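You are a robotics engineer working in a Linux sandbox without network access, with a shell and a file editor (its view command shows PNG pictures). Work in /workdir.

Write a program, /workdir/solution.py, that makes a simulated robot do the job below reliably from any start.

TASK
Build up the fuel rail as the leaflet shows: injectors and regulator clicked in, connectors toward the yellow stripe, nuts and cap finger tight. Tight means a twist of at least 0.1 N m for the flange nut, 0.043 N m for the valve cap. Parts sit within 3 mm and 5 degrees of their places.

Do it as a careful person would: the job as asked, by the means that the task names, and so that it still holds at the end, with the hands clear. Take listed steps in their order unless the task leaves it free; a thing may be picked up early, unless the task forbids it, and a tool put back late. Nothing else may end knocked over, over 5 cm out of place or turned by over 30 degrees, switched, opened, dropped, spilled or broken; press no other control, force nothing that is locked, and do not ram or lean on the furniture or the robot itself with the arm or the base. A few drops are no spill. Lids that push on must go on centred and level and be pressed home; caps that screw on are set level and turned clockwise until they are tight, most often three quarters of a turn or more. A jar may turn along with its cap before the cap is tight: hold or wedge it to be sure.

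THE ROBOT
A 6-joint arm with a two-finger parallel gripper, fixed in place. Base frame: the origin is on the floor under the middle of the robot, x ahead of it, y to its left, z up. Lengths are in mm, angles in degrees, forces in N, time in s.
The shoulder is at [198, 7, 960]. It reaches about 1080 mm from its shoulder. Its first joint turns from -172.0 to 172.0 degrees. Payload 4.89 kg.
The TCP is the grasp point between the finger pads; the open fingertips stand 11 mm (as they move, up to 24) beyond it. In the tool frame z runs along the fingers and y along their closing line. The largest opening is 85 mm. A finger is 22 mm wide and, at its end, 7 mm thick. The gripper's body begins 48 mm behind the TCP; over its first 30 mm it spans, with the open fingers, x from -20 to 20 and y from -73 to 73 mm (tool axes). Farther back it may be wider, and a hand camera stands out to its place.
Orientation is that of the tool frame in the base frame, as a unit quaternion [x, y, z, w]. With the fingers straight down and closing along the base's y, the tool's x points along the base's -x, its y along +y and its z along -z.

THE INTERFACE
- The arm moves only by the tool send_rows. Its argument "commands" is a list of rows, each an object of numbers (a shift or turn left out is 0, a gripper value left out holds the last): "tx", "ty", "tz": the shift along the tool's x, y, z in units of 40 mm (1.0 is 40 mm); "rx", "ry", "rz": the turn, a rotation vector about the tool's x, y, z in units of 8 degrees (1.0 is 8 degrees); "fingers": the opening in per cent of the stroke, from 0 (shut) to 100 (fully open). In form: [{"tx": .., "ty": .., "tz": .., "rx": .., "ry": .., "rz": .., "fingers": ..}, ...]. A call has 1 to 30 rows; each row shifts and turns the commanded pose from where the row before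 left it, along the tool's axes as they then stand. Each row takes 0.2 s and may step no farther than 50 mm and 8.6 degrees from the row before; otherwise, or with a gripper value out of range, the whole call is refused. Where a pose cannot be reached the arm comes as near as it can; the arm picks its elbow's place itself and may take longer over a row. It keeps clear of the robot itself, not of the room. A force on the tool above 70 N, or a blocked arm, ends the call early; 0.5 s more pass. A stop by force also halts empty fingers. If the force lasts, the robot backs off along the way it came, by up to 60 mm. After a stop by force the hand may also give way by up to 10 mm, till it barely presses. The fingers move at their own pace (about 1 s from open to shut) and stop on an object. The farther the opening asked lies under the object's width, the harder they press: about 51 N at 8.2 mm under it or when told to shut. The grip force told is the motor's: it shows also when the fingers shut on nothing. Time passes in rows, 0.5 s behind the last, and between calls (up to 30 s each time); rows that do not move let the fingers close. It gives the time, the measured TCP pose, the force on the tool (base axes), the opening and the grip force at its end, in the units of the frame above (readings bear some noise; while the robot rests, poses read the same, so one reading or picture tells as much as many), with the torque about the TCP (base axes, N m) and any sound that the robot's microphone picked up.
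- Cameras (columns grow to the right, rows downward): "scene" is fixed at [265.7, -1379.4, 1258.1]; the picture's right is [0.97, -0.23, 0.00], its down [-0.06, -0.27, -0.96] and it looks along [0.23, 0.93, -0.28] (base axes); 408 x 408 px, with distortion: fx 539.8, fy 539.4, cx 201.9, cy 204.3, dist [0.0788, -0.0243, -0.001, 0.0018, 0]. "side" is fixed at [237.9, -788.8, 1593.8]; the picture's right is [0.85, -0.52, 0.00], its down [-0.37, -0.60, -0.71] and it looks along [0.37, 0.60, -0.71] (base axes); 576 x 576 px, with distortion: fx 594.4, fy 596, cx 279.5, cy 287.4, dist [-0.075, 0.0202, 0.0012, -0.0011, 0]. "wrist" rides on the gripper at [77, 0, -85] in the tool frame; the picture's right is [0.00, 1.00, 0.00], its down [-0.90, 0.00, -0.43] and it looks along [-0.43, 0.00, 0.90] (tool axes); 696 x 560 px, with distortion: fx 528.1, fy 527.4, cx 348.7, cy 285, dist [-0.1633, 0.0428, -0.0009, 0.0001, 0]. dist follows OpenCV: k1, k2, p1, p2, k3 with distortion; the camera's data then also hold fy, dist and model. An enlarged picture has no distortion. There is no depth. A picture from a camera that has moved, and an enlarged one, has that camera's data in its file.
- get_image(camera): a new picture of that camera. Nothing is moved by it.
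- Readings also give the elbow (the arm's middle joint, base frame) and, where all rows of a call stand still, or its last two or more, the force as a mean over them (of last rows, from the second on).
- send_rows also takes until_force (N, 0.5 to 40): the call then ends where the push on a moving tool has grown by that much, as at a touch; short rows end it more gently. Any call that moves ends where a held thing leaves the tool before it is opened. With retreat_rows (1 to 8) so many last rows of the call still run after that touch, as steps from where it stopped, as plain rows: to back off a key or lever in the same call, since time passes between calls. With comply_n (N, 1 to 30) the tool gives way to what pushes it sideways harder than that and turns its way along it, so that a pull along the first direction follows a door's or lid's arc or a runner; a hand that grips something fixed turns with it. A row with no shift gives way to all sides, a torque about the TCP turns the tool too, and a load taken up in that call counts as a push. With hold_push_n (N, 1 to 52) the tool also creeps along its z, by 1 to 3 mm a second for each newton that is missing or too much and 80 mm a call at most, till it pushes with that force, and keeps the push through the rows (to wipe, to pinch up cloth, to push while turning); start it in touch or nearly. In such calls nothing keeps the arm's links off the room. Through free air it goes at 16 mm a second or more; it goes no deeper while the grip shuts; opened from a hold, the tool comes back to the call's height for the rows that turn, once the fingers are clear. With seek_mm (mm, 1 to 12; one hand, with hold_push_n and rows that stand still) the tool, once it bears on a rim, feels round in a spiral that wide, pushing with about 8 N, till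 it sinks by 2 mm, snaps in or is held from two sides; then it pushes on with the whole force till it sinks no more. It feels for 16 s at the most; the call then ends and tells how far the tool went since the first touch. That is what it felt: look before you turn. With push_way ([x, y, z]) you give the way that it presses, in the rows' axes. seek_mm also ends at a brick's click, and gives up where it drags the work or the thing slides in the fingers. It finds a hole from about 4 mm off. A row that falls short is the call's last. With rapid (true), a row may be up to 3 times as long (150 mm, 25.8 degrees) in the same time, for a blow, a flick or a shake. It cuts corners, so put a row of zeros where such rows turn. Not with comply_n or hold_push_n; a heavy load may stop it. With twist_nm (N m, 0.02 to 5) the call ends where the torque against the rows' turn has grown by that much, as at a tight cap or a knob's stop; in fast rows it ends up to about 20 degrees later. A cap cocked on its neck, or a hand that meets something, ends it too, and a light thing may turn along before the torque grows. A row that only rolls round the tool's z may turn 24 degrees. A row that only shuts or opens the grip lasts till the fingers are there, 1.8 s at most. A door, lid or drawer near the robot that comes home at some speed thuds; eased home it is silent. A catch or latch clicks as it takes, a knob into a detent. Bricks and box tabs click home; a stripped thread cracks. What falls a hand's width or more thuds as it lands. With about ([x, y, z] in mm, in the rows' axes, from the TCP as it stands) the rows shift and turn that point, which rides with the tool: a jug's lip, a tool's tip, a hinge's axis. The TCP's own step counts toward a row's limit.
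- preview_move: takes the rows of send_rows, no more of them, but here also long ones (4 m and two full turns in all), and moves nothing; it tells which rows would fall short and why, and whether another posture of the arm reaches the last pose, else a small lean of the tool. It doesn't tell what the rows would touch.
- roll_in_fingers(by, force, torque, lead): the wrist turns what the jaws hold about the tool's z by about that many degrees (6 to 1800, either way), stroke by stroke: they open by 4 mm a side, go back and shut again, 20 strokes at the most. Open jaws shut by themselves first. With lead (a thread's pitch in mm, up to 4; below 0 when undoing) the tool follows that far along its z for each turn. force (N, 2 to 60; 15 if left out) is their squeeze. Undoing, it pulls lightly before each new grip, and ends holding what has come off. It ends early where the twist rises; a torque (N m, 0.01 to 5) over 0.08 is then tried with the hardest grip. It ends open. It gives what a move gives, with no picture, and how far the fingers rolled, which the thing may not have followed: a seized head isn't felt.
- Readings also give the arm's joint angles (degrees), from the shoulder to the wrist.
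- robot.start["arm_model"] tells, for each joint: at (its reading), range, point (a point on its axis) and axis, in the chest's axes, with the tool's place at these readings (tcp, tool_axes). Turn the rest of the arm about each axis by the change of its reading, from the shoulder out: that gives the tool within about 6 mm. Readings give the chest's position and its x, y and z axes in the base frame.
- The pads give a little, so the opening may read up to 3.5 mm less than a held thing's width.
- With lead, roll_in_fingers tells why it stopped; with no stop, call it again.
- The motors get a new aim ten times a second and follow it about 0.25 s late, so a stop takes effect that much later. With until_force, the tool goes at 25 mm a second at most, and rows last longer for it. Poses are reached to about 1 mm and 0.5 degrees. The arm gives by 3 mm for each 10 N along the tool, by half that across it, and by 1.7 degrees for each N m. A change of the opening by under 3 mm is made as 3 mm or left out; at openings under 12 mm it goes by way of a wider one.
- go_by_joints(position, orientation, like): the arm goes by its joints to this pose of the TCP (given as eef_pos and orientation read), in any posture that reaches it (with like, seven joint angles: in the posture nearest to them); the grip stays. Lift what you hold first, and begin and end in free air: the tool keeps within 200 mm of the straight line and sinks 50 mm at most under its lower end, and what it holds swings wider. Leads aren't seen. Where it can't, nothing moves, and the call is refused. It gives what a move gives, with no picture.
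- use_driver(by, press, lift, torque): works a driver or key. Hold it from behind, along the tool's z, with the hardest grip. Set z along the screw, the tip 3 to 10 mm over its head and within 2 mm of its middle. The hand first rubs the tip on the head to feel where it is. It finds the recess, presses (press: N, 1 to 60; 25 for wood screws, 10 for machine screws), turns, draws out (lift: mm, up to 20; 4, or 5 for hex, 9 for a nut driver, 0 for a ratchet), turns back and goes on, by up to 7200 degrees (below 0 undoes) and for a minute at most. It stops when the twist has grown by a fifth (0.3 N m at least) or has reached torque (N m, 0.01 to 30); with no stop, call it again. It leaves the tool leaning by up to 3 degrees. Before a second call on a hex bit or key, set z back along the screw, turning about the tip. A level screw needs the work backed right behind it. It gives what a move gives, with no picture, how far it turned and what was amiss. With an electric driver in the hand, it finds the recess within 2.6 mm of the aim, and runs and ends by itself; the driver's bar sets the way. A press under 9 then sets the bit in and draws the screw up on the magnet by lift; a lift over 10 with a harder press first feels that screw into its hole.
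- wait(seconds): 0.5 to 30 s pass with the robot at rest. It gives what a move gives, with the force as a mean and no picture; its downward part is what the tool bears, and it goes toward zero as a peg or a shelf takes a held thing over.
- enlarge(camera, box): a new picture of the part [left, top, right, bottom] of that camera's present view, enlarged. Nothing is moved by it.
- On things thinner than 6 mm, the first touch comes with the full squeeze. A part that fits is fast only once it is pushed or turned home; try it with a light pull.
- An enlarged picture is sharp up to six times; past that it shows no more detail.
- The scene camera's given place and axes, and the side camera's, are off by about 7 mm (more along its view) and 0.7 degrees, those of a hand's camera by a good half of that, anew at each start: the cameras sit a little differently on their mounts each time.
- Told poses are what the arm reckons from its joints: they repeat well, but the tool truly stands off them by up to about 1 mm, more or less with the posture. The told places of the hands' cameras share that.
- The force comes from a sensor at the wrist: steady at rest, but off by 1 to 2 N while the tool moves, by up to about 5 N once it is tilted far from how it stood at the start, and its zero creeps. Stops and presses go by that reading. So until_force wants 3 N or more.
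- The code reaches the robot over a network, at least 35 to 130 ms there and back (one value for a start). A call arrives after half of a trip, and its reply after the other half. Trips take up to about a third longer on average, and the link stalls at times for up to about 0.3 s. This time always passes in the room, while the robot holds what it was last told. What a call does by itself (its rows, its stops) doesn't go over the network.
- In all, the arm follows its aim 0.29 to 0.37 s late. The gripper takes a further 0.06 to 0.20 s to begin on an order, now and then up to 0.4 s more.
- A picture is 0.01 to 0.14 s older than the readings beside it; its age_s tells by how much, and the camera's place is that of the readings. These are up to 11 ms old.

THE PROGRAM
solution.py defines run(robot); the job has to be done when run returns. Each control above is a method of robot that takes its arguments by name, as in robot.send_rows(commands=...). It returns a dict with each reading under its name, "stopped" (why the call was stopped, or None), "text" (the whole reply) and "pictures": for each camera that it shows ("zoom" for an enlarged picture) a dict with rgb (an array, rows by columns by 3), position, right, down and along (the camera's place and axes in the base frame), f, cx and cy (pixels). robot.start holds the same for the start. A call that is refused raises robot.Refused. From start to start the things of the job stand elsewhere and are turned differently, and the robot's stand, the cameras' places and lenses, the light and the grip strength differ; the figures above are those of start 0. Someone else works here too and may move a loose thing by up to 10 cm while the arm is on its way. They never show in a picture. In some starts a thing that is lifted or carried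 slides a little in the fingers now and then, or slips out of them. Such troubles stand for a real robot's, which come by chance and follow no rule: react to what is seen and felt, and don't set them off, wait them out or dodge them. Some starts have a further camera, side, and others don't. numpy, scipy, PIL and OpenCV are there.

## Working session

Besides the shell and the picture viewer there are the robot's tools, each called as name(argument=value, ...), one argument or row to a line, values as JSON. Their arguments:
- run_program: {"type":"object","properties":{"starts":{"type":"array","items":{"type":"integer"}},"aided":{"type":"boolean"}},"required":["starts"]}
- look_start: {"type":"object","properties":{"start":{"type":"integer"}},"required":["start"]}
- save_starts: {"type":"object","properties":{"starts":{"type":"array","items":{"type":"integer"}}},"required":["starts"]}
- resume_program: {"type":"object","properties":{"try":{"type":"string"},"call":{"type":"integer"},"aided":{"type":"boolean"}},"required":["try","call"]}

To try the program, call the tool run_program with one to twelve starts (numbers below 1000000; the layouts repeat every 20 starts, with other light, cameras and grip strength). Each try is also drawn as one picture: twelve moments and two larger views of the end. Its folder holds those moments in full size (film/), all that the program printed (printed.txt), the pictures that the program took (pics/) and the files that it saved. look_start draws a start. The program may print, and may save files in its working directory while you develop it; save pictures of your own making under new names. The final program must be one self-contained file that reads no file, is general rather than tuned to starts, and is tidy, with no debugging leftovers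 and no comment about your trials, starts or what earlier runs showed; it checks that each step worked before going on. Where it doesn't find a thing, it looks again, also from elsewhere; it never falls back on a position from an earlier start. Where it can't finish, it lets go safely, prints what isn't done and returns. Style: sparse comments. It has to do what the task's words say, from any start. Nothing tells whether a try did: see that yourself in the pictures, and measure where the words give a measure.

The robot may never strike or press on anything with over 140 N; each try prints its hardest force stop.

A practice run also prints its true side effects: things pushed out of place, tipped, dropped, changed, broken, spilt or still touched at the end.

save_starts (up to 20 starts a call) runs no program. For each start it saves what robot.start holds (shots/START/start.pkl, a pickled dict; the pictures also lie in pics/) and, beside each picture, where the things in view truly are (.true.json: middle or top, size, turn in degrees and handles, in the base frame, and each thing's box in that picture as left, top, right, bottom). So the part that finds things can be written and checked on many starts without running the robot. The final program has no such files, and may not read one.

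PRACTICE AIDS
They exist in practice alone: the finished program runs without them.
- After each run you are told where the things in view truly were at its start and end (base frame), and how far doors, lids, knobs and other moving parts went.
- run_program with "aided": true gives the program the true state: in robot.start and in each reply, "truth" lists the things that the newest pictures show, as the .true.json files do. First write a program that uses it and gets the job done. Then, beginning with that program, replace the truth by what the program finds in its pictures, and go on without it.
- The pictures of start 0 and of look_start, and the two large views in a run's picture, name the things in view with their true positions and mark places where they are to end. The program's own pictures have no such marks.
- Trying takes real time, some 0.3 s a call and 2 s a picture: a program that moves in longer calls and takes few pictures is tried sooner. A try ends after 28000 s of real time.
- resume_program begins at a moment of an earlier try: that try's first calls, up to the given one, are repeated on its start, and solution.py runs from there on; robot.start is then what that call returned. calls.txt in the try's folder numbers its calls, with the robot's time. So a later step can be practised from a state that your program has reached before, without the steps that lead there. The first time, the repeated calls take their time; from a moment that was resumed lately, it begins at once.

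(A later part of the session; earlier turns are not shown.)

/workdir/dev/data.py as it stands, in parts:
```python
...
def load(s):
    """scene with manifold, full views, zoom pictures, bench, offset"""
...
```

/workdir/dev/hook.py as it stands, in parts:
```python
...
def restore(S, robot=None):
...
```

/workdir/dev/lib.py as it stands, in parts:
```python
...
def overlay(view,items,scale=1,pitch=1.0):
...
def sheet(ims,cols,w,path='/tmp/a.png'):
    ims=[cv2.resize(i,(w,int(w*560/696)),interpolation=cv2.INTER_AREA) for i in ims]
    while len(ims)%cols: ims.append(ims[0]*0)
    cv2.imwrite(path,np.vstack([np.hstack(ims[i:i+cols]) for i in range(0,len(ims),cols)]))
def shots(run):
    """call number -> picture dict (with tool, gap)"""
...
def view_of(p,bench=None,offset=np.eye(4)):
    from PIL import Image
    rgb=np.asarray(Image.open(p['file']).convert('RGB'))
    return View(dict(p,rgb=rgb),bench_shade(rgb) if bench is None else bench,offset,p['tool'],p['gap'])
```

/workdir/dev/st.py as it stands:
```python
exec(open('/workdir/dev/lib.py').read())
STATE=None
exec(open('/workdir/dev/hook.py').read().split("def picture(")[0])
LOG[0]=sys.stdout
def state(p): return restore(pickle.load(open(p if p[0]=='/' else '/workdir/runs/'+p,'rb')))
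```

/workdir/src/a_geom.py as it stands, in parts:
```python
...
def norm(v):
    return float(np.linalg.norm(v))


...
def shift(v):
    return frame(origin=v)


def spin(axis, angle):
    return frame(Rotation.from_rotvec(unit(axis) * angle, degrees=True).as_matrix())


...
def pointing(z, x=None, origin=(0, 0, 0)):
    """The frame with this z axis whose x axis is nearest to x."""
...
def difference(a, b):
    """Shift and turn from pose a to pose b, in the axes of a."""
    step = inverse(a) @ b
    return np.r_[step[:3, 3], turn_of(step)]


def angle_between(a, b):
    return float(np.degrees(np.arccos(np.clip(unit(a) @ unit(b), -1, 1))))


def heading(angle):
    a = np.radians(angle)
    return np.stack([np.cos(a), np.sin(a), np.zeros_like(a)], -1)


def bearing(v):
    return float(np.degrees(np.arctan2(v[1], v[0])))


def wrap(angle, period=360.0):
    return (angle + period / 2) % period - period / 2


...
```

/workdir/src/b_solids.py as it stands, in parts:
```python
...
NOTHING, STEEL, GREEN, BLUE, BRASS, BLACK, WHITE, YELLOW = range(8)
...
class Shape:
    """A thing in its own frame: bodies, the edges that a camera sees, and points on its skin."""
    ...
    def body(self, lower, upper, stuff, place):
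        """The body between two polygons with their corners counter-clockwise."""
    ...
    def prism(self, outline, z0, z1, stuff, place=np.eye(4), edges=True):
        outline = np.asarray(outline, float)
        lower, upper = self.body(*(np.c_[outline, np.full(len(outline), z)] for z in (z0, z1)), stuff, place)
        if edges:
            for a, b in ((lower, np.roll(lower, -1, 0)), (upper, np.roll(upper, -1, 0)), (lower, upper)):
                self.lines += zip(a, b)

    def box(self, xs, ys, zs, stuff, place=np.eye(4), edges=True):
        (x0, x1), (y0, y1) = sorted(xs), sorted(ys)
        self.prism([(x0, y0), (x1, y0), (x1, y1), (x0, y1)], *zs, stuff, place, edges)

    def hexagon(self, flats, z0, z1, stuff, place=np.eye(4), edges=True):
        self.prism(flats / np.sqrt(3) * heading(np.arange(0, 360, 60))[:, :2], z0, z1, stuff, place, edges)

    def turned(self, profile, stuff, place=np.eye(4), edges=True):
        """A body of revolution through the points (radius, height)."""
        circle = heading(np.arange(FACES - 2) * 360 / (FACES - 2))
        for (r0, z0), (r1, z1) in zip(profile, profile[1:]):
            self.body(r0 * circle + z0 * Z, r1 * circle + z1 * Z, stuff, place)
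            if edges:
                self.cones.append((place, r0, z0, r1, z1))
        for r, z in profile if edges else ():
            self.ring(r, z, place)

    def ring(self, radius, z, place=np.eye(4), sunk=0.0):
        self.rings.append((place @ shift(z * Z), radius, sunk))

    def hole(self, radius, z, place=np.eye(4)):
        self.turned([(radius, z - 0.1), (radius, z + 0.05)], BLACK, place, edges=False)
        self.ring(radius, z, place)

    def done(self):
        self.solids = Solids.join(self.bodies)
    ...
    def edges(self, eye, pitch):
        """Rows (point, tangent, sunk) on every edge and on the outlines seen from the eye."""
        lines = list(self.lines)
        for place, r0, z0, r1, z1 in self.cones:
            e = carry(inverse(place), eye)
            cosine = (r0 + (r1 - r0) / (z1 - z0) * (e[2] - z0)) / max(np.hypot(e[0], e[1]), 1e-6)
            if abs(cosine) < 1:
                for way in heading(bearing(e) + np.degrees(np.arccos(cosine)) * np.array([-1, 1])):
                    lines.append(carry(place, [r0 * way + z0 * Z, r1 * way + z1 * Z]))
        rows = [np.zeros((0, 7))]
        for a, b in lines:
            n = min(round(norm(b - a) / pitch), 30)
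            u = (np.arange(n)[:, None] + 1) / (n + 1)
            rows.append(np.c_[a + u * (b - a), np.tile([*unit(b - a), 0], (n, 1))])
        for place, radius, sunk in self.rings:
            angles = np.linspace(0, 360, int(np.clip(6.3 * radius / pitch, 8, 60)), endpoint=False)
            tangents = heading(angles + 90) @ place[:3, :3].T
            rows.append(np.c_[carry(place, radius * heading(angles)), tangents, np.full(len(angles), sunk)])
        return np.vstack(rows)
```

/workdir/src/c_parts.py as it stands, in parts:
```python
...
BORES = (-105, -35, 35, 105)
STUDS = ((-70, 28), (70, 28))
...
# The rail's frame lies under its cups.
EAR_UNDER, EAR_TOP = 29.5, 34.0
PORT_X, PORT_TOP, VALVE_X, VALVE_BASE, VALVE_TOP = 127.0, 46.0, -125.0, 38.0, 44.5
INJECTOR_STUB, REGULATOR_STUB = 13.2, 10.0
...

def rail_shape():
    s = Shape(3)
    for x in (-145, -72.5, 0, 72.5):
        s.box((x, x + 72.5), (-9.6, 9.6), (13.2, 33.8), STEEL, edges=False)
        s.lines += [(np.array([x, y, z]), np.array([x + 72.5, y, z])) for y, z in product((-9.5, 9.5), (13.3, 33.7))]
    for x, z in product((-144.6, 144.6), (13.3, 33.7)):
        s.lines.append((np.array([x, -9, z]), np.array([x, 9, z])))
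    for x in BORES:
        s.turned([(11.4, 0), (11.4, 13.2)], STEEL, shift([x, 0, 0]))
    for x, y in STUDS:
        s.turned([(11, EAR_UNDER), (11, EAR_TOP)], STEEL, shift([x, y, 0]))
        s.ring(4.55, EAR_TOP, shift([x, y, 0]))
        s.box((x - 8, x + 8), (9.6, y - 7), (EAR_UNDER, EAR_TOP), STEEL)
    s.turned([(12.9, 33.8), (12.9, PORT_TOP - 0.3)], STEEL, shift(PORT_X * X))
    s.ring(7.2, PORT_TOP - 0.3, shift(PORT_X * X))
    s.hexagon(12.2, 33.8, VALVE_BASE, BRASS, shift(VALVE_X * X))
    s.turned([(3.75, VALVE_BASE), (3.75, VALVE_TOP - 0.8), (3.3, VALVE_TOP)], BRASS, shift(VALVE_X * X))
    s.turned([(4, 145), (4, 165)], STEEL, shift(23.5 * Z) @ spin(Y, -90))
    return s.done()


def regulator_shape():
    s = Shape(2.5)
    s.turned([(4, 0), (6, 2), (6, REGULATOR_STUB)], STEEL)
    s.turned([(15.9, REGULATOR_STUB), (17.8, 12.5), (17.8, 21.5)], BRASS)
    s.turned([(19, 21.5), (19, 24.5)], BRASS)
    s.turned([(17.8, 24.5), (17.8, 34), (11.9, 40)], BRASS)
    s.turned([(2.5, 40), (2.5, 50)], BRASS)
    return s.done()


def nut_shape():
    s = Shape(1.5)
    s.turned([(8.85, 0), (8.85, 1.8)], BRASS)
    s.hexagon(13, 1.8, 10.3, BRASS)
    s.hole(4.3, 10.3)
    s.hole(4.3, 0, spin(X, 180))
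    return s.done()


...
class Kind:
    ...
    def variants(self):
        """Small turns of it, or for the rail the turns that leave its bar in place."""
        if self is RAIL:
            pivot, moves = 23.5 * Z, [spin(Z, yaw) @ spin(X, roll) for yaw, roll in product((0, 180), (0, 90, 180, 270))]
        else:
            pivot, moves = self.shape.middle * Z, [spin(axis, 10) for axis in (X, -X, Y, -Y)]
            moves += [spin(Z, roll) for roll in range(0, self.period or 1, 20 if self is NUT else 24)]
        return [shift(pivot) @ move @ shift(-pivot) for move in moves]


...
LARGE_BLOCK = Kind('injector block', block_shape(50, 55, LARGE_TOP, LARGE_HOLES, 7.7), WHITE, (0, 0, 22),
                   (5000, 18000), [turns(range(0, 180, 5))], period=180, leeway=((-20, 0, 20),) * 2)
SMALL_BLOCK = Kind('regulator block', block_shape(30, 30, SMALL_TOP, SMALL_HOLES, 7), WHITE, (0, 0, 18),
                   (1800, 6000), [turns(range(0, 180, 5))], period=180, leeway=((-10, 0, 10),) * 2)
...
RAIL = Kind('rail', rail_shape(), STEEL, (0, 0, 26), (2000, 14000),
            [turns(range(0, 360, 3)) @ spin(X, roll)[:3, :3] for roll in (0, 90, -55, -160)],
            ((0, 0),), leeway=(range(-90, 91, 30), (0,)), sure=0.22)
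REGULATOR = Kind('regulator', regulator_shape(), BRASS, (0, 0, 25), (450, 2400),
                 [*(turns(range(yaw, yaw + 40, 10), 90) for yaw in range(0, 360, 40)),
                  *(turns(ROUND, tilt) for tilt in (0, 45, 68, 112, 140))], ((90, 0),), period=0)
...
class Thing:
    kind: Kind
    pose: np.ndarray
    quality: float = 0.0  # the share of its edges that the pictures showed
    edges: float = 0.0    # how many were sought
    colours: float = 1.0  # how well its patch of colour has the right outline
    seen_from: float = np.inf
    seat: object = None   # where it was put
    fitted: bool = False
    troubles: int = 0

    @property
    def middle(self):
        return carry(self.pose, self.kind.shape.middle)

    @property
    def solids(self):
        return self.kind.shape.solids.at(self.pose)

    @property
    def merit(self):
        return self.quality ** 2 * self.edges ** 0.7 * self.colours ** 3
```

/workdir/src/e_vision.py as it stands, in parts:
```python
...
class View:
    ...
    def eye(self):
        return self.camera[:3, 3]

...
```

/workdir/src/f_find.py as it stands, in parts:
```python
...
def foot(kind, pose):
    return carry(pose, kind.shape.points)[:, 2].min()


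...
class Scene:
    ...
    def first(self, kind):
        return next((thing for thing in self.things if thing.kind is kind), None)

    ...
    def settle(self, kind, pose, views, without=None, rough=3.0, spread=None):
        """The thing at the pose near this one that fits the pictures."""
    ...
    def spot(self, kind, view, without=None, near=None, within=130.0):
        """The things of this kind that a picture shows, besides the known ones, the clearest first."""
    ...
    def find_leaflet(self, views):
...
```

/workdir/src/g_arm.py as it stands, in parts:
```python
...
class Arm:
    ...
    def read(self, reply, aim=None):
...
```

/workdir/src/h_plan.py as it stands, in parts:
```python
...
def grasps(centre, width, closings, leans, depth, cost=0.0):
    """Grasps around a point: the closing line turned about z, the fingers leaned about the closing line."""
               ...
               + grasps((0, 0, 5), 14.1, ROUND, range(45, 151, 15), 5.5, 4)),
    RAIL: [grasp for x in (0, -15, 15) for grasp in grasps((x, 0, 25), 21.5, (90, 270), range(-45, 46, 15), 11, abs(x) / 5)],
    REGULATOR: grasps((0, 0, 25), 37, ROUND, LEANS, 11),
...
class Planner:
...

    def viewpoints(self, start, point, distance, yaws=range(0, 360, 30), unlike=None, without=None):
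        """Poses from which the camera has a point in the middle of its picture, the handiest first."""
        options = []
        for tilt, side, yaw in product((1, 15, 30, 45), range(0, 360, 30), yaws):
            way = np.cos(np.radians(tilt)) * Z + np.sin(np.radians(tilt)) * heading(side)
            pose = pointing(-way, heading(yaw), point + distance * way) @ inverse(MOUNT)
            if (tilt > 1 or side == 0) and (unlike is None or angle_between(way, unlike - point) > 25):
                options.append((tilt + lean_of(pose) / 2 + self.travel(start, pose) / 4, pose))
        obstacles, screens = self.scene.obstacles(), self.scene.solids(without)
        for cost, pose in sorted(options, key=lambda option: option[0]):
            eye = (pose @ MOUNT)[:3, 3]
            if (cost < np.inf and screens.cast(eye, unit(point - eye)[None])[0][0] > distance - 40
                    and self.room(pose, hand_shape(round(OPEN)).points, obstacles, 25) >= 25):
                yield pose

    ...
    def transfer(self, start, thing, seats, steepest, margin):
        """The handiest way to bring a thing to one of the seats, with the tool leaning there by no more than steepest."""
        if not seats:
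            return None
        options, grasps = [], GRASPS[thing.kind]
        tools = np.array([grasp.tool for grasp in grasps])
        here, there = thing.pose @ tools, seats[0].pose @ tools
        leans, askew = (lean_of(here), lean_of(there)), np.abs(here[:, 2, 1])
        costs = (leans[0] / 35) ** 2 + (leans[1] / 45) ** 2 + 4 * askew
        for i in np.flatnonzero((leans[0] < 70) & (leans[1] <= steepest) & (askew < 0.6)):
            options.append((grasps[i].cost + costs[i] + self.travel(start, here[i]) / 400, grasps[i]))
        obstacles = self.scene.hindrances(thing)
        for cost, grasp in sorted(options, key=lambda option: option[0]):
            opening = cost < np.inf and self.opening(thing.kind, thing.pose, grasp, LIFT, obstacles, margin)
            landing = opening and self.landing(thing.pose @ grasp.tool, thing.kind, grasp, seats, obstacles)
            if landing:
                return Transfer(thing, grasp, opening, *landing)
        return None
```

View /tmp/a.png

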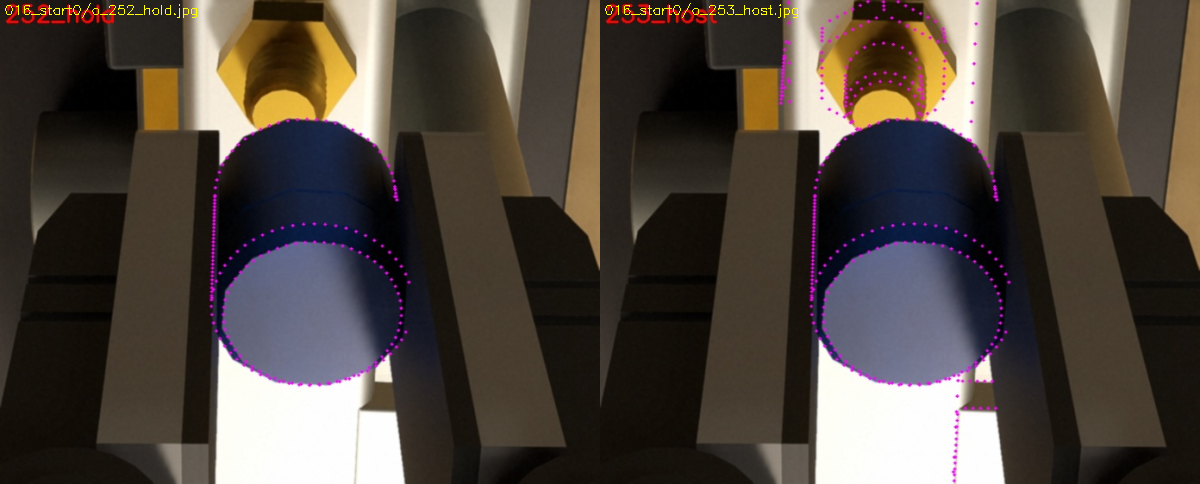

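```bash
cd /workdir && cp -r src /tmp/src_ctx3 && python3 - <<'Q'
import re
def sub(f,a,b,n=1):
    s=open(f).read(); assert s.count(a)>=1,(f,a); open(f,'w').write(s.replace(a,b) if n==0 else s.replace(a,b,n))
f='src/b_solids.py'
sub(f,'''            self.body(r0 * circle + z0 * Z, r1 * circle + z1 * Z, stuff, place)
            if edges:
                self.cones.append((place, r0, z0, r1, z1))
        for r, z in profile if edges else ():
            self.ring(r, z, place)
''','''            self.body(r0 * circle + z0 * Z, r1 * circle + z1 * Z, stuff, place)
        if edges:
            self.contour(profile, place)

    def contour(self, profile, place=np.eye(4)):
        self.cones += [(place, *lower, *upper, 180) for lower, upper in zip(profile, profile[1:])]
        for r, z in profile:
            self.ring(r, z, place)

    def fillet(self, a, b, radius, outward):
        """A rounded edge around the line from a to b."""
        along = np.subtract(b, a)
        self.cones.append((pointing(along, outward, a), radius, 0, radius, norm(along), 45))
''')
sub(f,'''        for place, r0, z0, r1, z1 in self.cones:''','''        for place, r0, z0, r1, z1, arc in self.cones:''')
sub(f,'''                for way in heading(bearing(e) + np.degrees(np.arccos(cosine)) * np.array([-1, 1])):
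''','''                angles = wrap(bearing(e) + np.degrees(np.arccos(cosine)) * np.array([-1, 1]))
                for way in heading(angles[np.abs(angles) <= arc]):
''')
f='src/c_parts.py'
s=open(f).read()
a=s.index('def rail_shape'); b=s.index('def nut_shape')
s=s[:a]+'''def rail_shape():
    s = Shape(3)
    corners, axis = np.array([(7.9, 7.1), (-7.9, 7.1), (-7.9, -7.1), (7.9, -7.1)]), shift(BAR_Z * Z) @ pointing(X, Y)
    section = np.repeat(corners, 3, 0) + 3 * heading(np.add.outer([0, 90, 180, 270], [0, 45, 90]).ravel())[:, :2]
    for x in (-145, -72.5, 0, 72.5):
        s.prism(section, x, x + 72.5, STEEL, axis, edges=False)
        for y, z in corners:
            s.fillet((x, y, BAR_Z + z), (x + 72.5, y, BAR_Z + z), 3, np.sign([0, y, z]))
    for x, z in product((-142, 142), (-7.1, 7.1)):
        s.fillet((x, -8, BAR_Z + z), (x, 8, BAR_Z + z), 3, np.sign([x, 0, z]))
    for x in BORES:
        s.turned([(11.4, 0), (11.4, 13)], STEEL, shift([x, 0, 0]))
    for x, y in STUDS:
        s.turned([(10.9, EAR_UNDER), (10.9, EAR_TOP)], STEEL, shift([x, y, 0]))
        s.ring(4.4, EAR_TOP, shift([x, y, 0]))
        s.box((x - 7.8, x + 7.8), (10, y - 7.6), (EAR_UNDER, EAR_TOP), STEEL)
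    s.turned([(12.9, 33.2), (12.9, PORT_TOP)], STEEL, shift(PORT_X * X))
    s.ring(7.5, PORT_TOP, shift(PORT_X * X))
    s.ring(6.3, PORT_TOP - 1, shift(PORT_X * X), sunk=2)
    s.hexagon(12.1, 33.2, VALVE_BASE, BRASS, shift(VALVE_X * X) @ spin(Z, 30))
    s.turned([(3.9, VALVE_BASE), (3.9, VALVE_TOP - 1), (3.1, VALVE_TOP)], BRASS, shift(VALVE_X * X))
    s.turned([(4, 145), (4, 164.3)], STEEL, shift(BAR_Z * Z) @ spin(Y, -90))
    return s.done()


def regulator_shape():
    s = Shape(2.5)
    s.turned([(3.9, 0), (6, 2), (6, REGULATOR_STUB)], STEEL)
    s.turned([(15.9, REGULATOR_STUB), (18.4, 12.8), (18.4, 33.9), (11.9, 40)], BRASS)
    s.contour([(19.7, 21.4), (19.7, 24.5)])
    s.turned([(2.5, 40), (2.5, 50)], BRASS)
    return s.done()


'''+s[b:]
open(f,'w').write(s)
sub(f,'EAR_UNDER, EAR_TOP = 29.5, 34.0','BAR_Z, EAR_UNDER, EAR_TOP = 23.1, 29.7, 34.5')
sub(f,'127.0, 46.0, -125.0, 38.0, 44.5','125.0, 45.8, -125.0, 37.4, 45.3')
sub(f,'pivot, moves = 23.5 * Z,','pivot, moves = BAR_Z * Z,')
sub(f,'''    troubles: int = 0
''','''    tried: tuple = ()     # the grasps that came to nothing
''')
f='src/h_plan.py'
sub(f,'''        costs = (leans[0] / 35) ** 2 + (leans[1] / 45) ** 2 + 4 * askew
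''','''        costs = (leans[0] / 35) ** 2 + (leans[1] / 45) ** 2 + 4 * askew
        for grasp in thing.tried:
            costs += 2 * (np.abs(tools - grasp.tool)[:, :3, :3].max((1, 2)) < 0.35)
''')
sub(f,'''yaws=range(0, 360, 30), unlike=None, without=None):''','''yaws=range(0, 360, 30), unlike=(), without=None):''')
sub(f,'''(unlike is None or angle_between(way, unlike - point) > 25):''','''all(angle_between(way, eye - point) > 25 for eye in unlike):''')
sub(f,'grasps((x, 0, 25), 21.5,','grasps((x, 0, 25), 22,')
Q
python3 - <<'Q'
exec(open('/workdir/dev/st.py').read())
job=state('015_start0/state_243.pkl') if 0 else None
S=pickle.load(open('/workdir/runs/015_start0/state_243.pkl','rb'))
for t in S['things']: t.pop('troubles')
job=restore(S); sc=job.scene; P=shots('017_start0')
t=sc.first(RAIL)
for n in (246,247,249,250,252,255,258,261,262,265,268,271,274):
    if n in P:
        v=view_of(P[n],job.bench,job.offset); f=sc.settle(RAIL,t.pose,[v],t,2,(2,2,.7,.01,.01,1)); print(n,P[n]['zoom'],round(f.quality,2),difference(t.pose,f.pose))
t=sc.first(REGULATOR)
for n in (277,281,284,287):
    v=view_of(P[n],job.bench,job.offset); f=sc.settle(REGULATOR,t.pose,[v],t,3); f=sc.settle(REGULATOR,f.pose,[v],t,3);print(n,round(f.quality,2),f.middle,foot(REGULATOR,f.pose))
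Q
```

```text
Traceback (most recent call last):
  File "<stdin>", line 4, in <module>
KeyError: 'troubles'
```

```bash
cd /workdir && python3 - <<'Q'
exec(open('/workdir/dev/st.py').read())
job=state('015_start0/state_243.pkl'); sc=job.scene; P=shots('017_start0')
t=sc.first(RAIL)
for n in (246,247,249,250,252,255,258,261,262,265,268,271,274):
    if n in P:
        v=view_of(P[n],job.bench,job.offset); f=sc.settle(RAIL,t.pose,[v],t,2,(2,2,.7,.01,.01,1)); print(n,P[n]['zoom'],round(f.quality,2),difference(t.pose,f.pose))
t=sc.first(REGULATOR)
for n in (277,281,284,287):
    v=view_of(P[n],job.bench,job.offset); f=sc.settle(REGULATOR,t.pose,[v],t,3); f=sc.settle(REGULATOR,f.pose,[v],t,3);print(n,round(f.quality,2),f.middle,foot(REGULATOR,f.pose))
Q
cat dev/t_recall.py; cat dev/t_zoom.py
```

```text
246 True 0.59 [-0.35 -0.6  -0.04  0.    0.   -0.3 ]
247 False 0.4 [-0.31 -0.46  0.06  0.    0.   -0.18]
249 True 0.56 [-0.32  0.19 -0.1   0.   -0.    0.02]
250 False 0.53 [-0.58  0.18 -0.06  0.   -0.   -0.08]
252 True 0.44 [ 0.37  0.18 -0.05  0.   -0.   -0.06]
255 True 0.6 [-0.14  0.13 -0.03  0.    0.   -0.1 ]
258 True 0.65 [-0.33  0.43  0.09  0.    0.    0.29]
261 True 0.5 [-0.02 -0.32 -0.01  0.   -0.   -0.23]
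262 False 0.28 [ 0.23  0.58 -0.04  0.    0.   -0.4 ]
265 True 0.39 [-0.13 -0.12 -0.01  0.   -0.   -0.09]
268 True 0.61 [ 0.12  0.06  0.04  0.    0.   -0.73]
271 True 0.47 [-0.02 -0.51  0.14  0.   -0.   -0.18]
274 True 0.34 [-0.09  0.47  0.01  0.   -0.   -0.15]
277 0.78 [ 609.99 -404.94  758.83] 739.7666520257566
281 0.72 [ 609.71 -404.47  759.09] 739.9901341243985
284 0.66 [ 609.83 -404.87  759.31] 740.2189332661685
287 0.76 [ 610.21 -404.93  758.93] 739.8060437539607
exec(open('/workdir/dev/data.py').read())
NAME={INJECTOR:'green injector',RAIL:'fuel rail',REGULATOR:'pressure regulator',NUT:'flange nut',CAP:'valve cap'}
for s in RUNS:
    if s==19: continue
    sc,V,Zs,bench,off=load(s); M=sc.things[0]; T=truth(s); t0=time.time()
    sc.things.append(sc.find_leaflet(V)); line=f'{s}:'
    for kind in (LARGE_BLOCK,SMALL_BLOCK,RAIL):
        c=sorted([t for v in V[3:] for t in sc.spot(kind,v)],key=lambda t:-t.quality)
        if c: sc.things.append(c[0])
        line+=f' {kind.name[:3]} '+','.join('%.2f'%t.quality for t in c[:3])
        if c and kind is RAIL:
            t=[t for t in T if t['name']=='fuel rail'][0]; line+=' err %s tilt %d yaw %.0f'%((c[0].middle-t['centre']).round(),angle_between(c[0].pose[:3,2],Z),wrap(bearing(c[0].pose[:3,0])-t['yaw']))
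        elif c: line+=' %s'%carry(inverse(M.pose),c[0].middle).round()
    for kind in (REGULATOR,INJECTOR,NUT,CAP):
        P=[v.on_level(px,sc.level+12) for v in V[3:] for px in sc.evidence(v).patches(kind,sc.level+12)]; P=[p for p in P if sc.on_bench(p)]
        tt=[np.array(t['centre']) for t in T if t['name']==NAME[kind]]
        hits=[sum(norm((p-c)[:2])<20 for p in P) for c in tt]
        line+=f' | {kind.name[:3]} {"".join(map(str,hits))} false {len(P)-sum(hits)}'
    print(line,round(time.time()-t0,1))
exec(open('/workdir/dev/data.py').read())
NAME={INJECTOR:'green injector',RAIL:'fuel rail',REGULATOR:'pressure regulator',NUT:'flange nut',CAP:'valve cap'}
KINDS=[k for k in NAME if k.name.split()[-1][:3] in sys.argv[1].split(',')]
ims=[]
for s in RUNS:
    if s==19: continue
    sc,V,Zs,bench,off=load(s); M=sc.things[0]; T=truth(s); t0=time.time()
    for k,x in ((LARGE_BLOCK,[-365,0,0]),(SMALL_BLOCK,[270,50,0])): sc.things.append(Thing(k,M.pose@shift(x)))
    Z_=[view_of(p,bench,off) for p in Zs]; line=f'{s}:'
    for kind in KINDS:
      for t in T:
        if t['name']!=NAME[kind]: continue
        c=np.array(t['centre']); d=[norm(v.project(c)-v.size/2) for v in Z_]
        if min(d)>120: line+=' [nozoom]'; continue
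        v=Z_[np.argmin(d)]; f=[x for x in sc.spot(kind,v) if norm(x.middle-c)<30]
        if not f: line+=' [MISS]'; ims.append(overlay(v,[])); continue
        x=f[0]; tilt=angle_between(x.pose[:3,2],Z); e=norm((x.middle-c)[:2]); bad=abs(tilt-t['tilt'])>10 or e>12 or x.quality<0.4
        line+=' [%.2f e%.0f z%.0f t%.0f/%d%s]'%(x.quality,e,x.middle[2]-c[2],tilt,t['tilt'],' BAD'*int(bad))
        if bad or (kind is REGULATOR and s in (1,2,17)): ims.append(overlay(v,[(kind.shape,x.pose)],pitch=0.8))
    print(line,round(time.time()-t0,1))
if ims: sheet(ims[:6],3,600)
```

```bash
cd /workdir && (python3 dev/t_recall.py | cut -c1-200) & cd /workdir && python3 dev/t_zoom.py reg | cut -c1-200; wait
```

```text
0: [0.76 e3 z0 t87/87] 1.7
4: [0.68 e2 z1 t90/90] 1.3
1: [0.74 e1 z0 t90/90] 1.4
2: [0.66 e2 z1 t90/90] 1.1
3: [0.75 e1 z-1 t90/90] 1.7
5: [0.62 e1 z-0 t90/90] 1.4
6: [0.69 e1 z1 t67/67] 1.2
7: [0.68 e1 z-1 t90/90] 1.3
10: [nozoom] 0.2
12: [0.68 e0 z-1 t90/90] 1.4
13: [0.67 e1 z-1 t90/90] 1.5
16: [0.74 e1 z-1 t90/90] 1.2
17: [0.77 e1 z0 t90/90] 1.4
0: inj 0.75 [-366.    0.   11.] reg 0.82,0.73,0.02 [270.  50.   9.] rai 0.69,0.31,0.01 err [ 1. -1. -1.] tilt 1 yaw -0 | reg 2 false 0 | inj 2211 false 0 | fla 21 false 0 | val 2 false 0 5.6
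4: inj 0.78,0.60 [-366.   -1.   11.] reg 0.77,0.65,0.03 [270.  51.   9.] rai 0.57,0.57,0.05 err [-1.  1. -1.] tilt 0 yaw 0 | reg 1 false 0 | inj 2212 false 0 | fla 22 false 3 | val 1 false 0 6.5
1: inj 0.86 [-365.    0.   11.] reg 0.88,0.73,0.23 [270.  50.   9.] rai 0.66,0.12,0.08 err [ 0.  0. -2.] tilt 0 yaw -0 | reg 2 false 0 | inj 2211 false 0 | fla 21 false 0 | val 1 false 0 6.8
2: inj 0.75 [-366.    1.   11.] reg 0.77,0.71,0.04 [270.  50.   9.] rai 0.28,0.10,0.09 err [-1. -1. -2.] tilt 2 yaw 1 | reg 2 false 0 | inj 2112 false 0 | fla 22 false 0 | val 1 false 0 6.2
3: inj 0.81,0.00 [-366.    1.   11.] reg 0.89,0.04,0.00 [270.  50.   9.] rai 0.60,0.58,0.00 err [ 1.  0. -1.] tilt 0 yaw 1 | reg 1 false 0 | inj 1211 false 0 | fla 11 false 0 | val 2 false 0 5.1
5: inj 0.71 [-366.    0.   11.] reg 0.79,0.76,0.06 [270.  50.   9.] rai 0.50,0.16,0.12 err [-3. 28.  1.] tilt 93 yaw -180 | reg 1 false 0 | inj 1221 false 0 | fla 22 false 3 | val 1 false 0 5.8
6: inj 0.66 [-364.   -0.   11.] reg 0.84,0.71 [270.  51.   9.] rai 0.61 err [ 0.  0. -1.] tilt 2 yaw -0 | reg 2 false 0 | inj 1122 false 0 | fla 21 false 0 | val 1 false 0 3.2
7: inj 0.84,0.00 [-365.    0.   11.] reg 0.78,0.23,0.02 [270.  50.   9.] rai 0.65,0.32,0.00 err [-0. -0. -2.] tilt 0 yaw 0 | reg 2 false 0 | inj 1211 false 0 | fla 11 false 1 | val 2 false 0 5.0
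10: inj 0.68 [-365.    0.   11.] reg 0.72,0.64,0.03 [269.  50.   9.] rai 0.57,0.10,0.05 err [-1.  1. -2.] tilt 0 yaw 0 | reg 1 false 0 | inj 1121 false 0 | fla 22 false 0 | val 1 false 0 6.0
12: inj 0.58,0.49,0.00 [-365.    0.   11.] reg 0.56,0.50,0.02 [270.  51.   9.] rai 0.54,0.49,0.10 err [ 0. -1. -1.] tilt 3 yaw -0 | reg 2 false 0 | inj 2112 false 0 | fla 12 false 0 | val 1 false 0 4.
13: inj 0.50,0.25,0.00 [-365.   -0.   11.] reg 0.76,0.70,0.00 [270.  50.   9.] rai 0.63,0.39,0.12 err [ 0. -0. -1.] tilt 0 yaw 1 | reg 2 false 0 | inj 2222 false 0 | fla 22 false 0 | val 2 false 0 5.7
16: inj 0.64,0.00 [-365.   -1.   11.] reg 0.68,0.62,0.02 [270.  52.   9.] rai 0.58,0.48,0.04 err [ 1. -1. -2.] tilt 0 yaw -1 | reg 1 false 0 | inj 1221 false 0 | fla 12 false 2 | val 1 false 0 5.4
17: inj 0.94 [-365.    1.   11.] reg 0.97,0.85,0.03 [270.  50.   9.] rai 0.65,0.58,0.10 err [-1. -1. -1.] tilt 0 yaw 0 | reg 2 false 0 | inj 2121 false 0 | fla 22 false 0 | val 2 false 0 4.9
```

```bash
cd /workdir && python3 - <<'Q'
exec(open('/workdir/dev/data.py').read())
for s in range(20):
    T=[]
    for cam in ('scene','side'):
        f=f'/workdir/shots/{s}/pics/000_{cam}.true.json'
        if os.path.exists(f): T+=json.load(open(f))['things']
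    print(s,[ (t['centre'],t['tilt'],t['yaw']) for t in T if t['name']=='fuel rail'][:1])
ims=[]
for s in (5,2):
    sc,V,Zs,bench,off=load(s); sc.things.append(sc.find_leaflet(V))
    for kind in (LARGE_BLOCK,SMALL_BLOCK):
        sc.things.append(max([t for v in V[3:] for t in sc.spot(kind,v)],key=lambda t:t.quality))
    c=sorted([(t,v) for v in V[3:] for t in sc.spot(RAIL,v)],key=lambda t:-t[0].quality)
    t,v=c[0]; ims.append(overlay(v,[(RAIL.shape,t.pose)],scale=2,pitch=3))
sheet(ims,2,900)
Q
```

```text
0 [([582.0, 102.0, 763.0], 0, -11.0)]
1 [([728.0, 297.0, 763.0], 0, 95.0)]
2 [([395.0, 161.0, 763.0], 0, 106.0)]
3 [([558.0, -255.0, 763.0], 0, -37.0)]
4 [([741.0, 84.0, 763.0], 0, -164.0)]
5 [([439.0, 28.0, 763.0], 0, -115.0)]
6 [([594.0, 272.0, 763.0], 0, -1.0)]
7 [([715.0, 322.0, 763.0], 0, -2.0)]
8 [([481.0, 32.0, 763.0], 0, -79.0)]
9 [([689.0, 37.0, 763.0], 0, 4.0)]
10 [([413.0, 87.0, 763.0], 0, 87.0)]
11 [([718.0, 144.0, 763.0], 0, -89.0)]
12 [([757.0, 81.0, 763.0], 0, -1.0)]
13 [([643.0, 28.0, 763.0], 0, 1.0)]
14 [([608.0, -471.0, 763.0], 0, -127.0)]
15 [([695.0, 136.0, 763.0], 0, 152.0)]
16 [([773.0, 377.0, 763.0], 0, 10.0)]
17 [([897.0, 33.0, 763.0], 0, -178.0)]
18 [([660.0, 118.0, 763.0], 0, 0.0)]
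19 [([840.0, -6.0, 763.0], 0, 95.0)]
```

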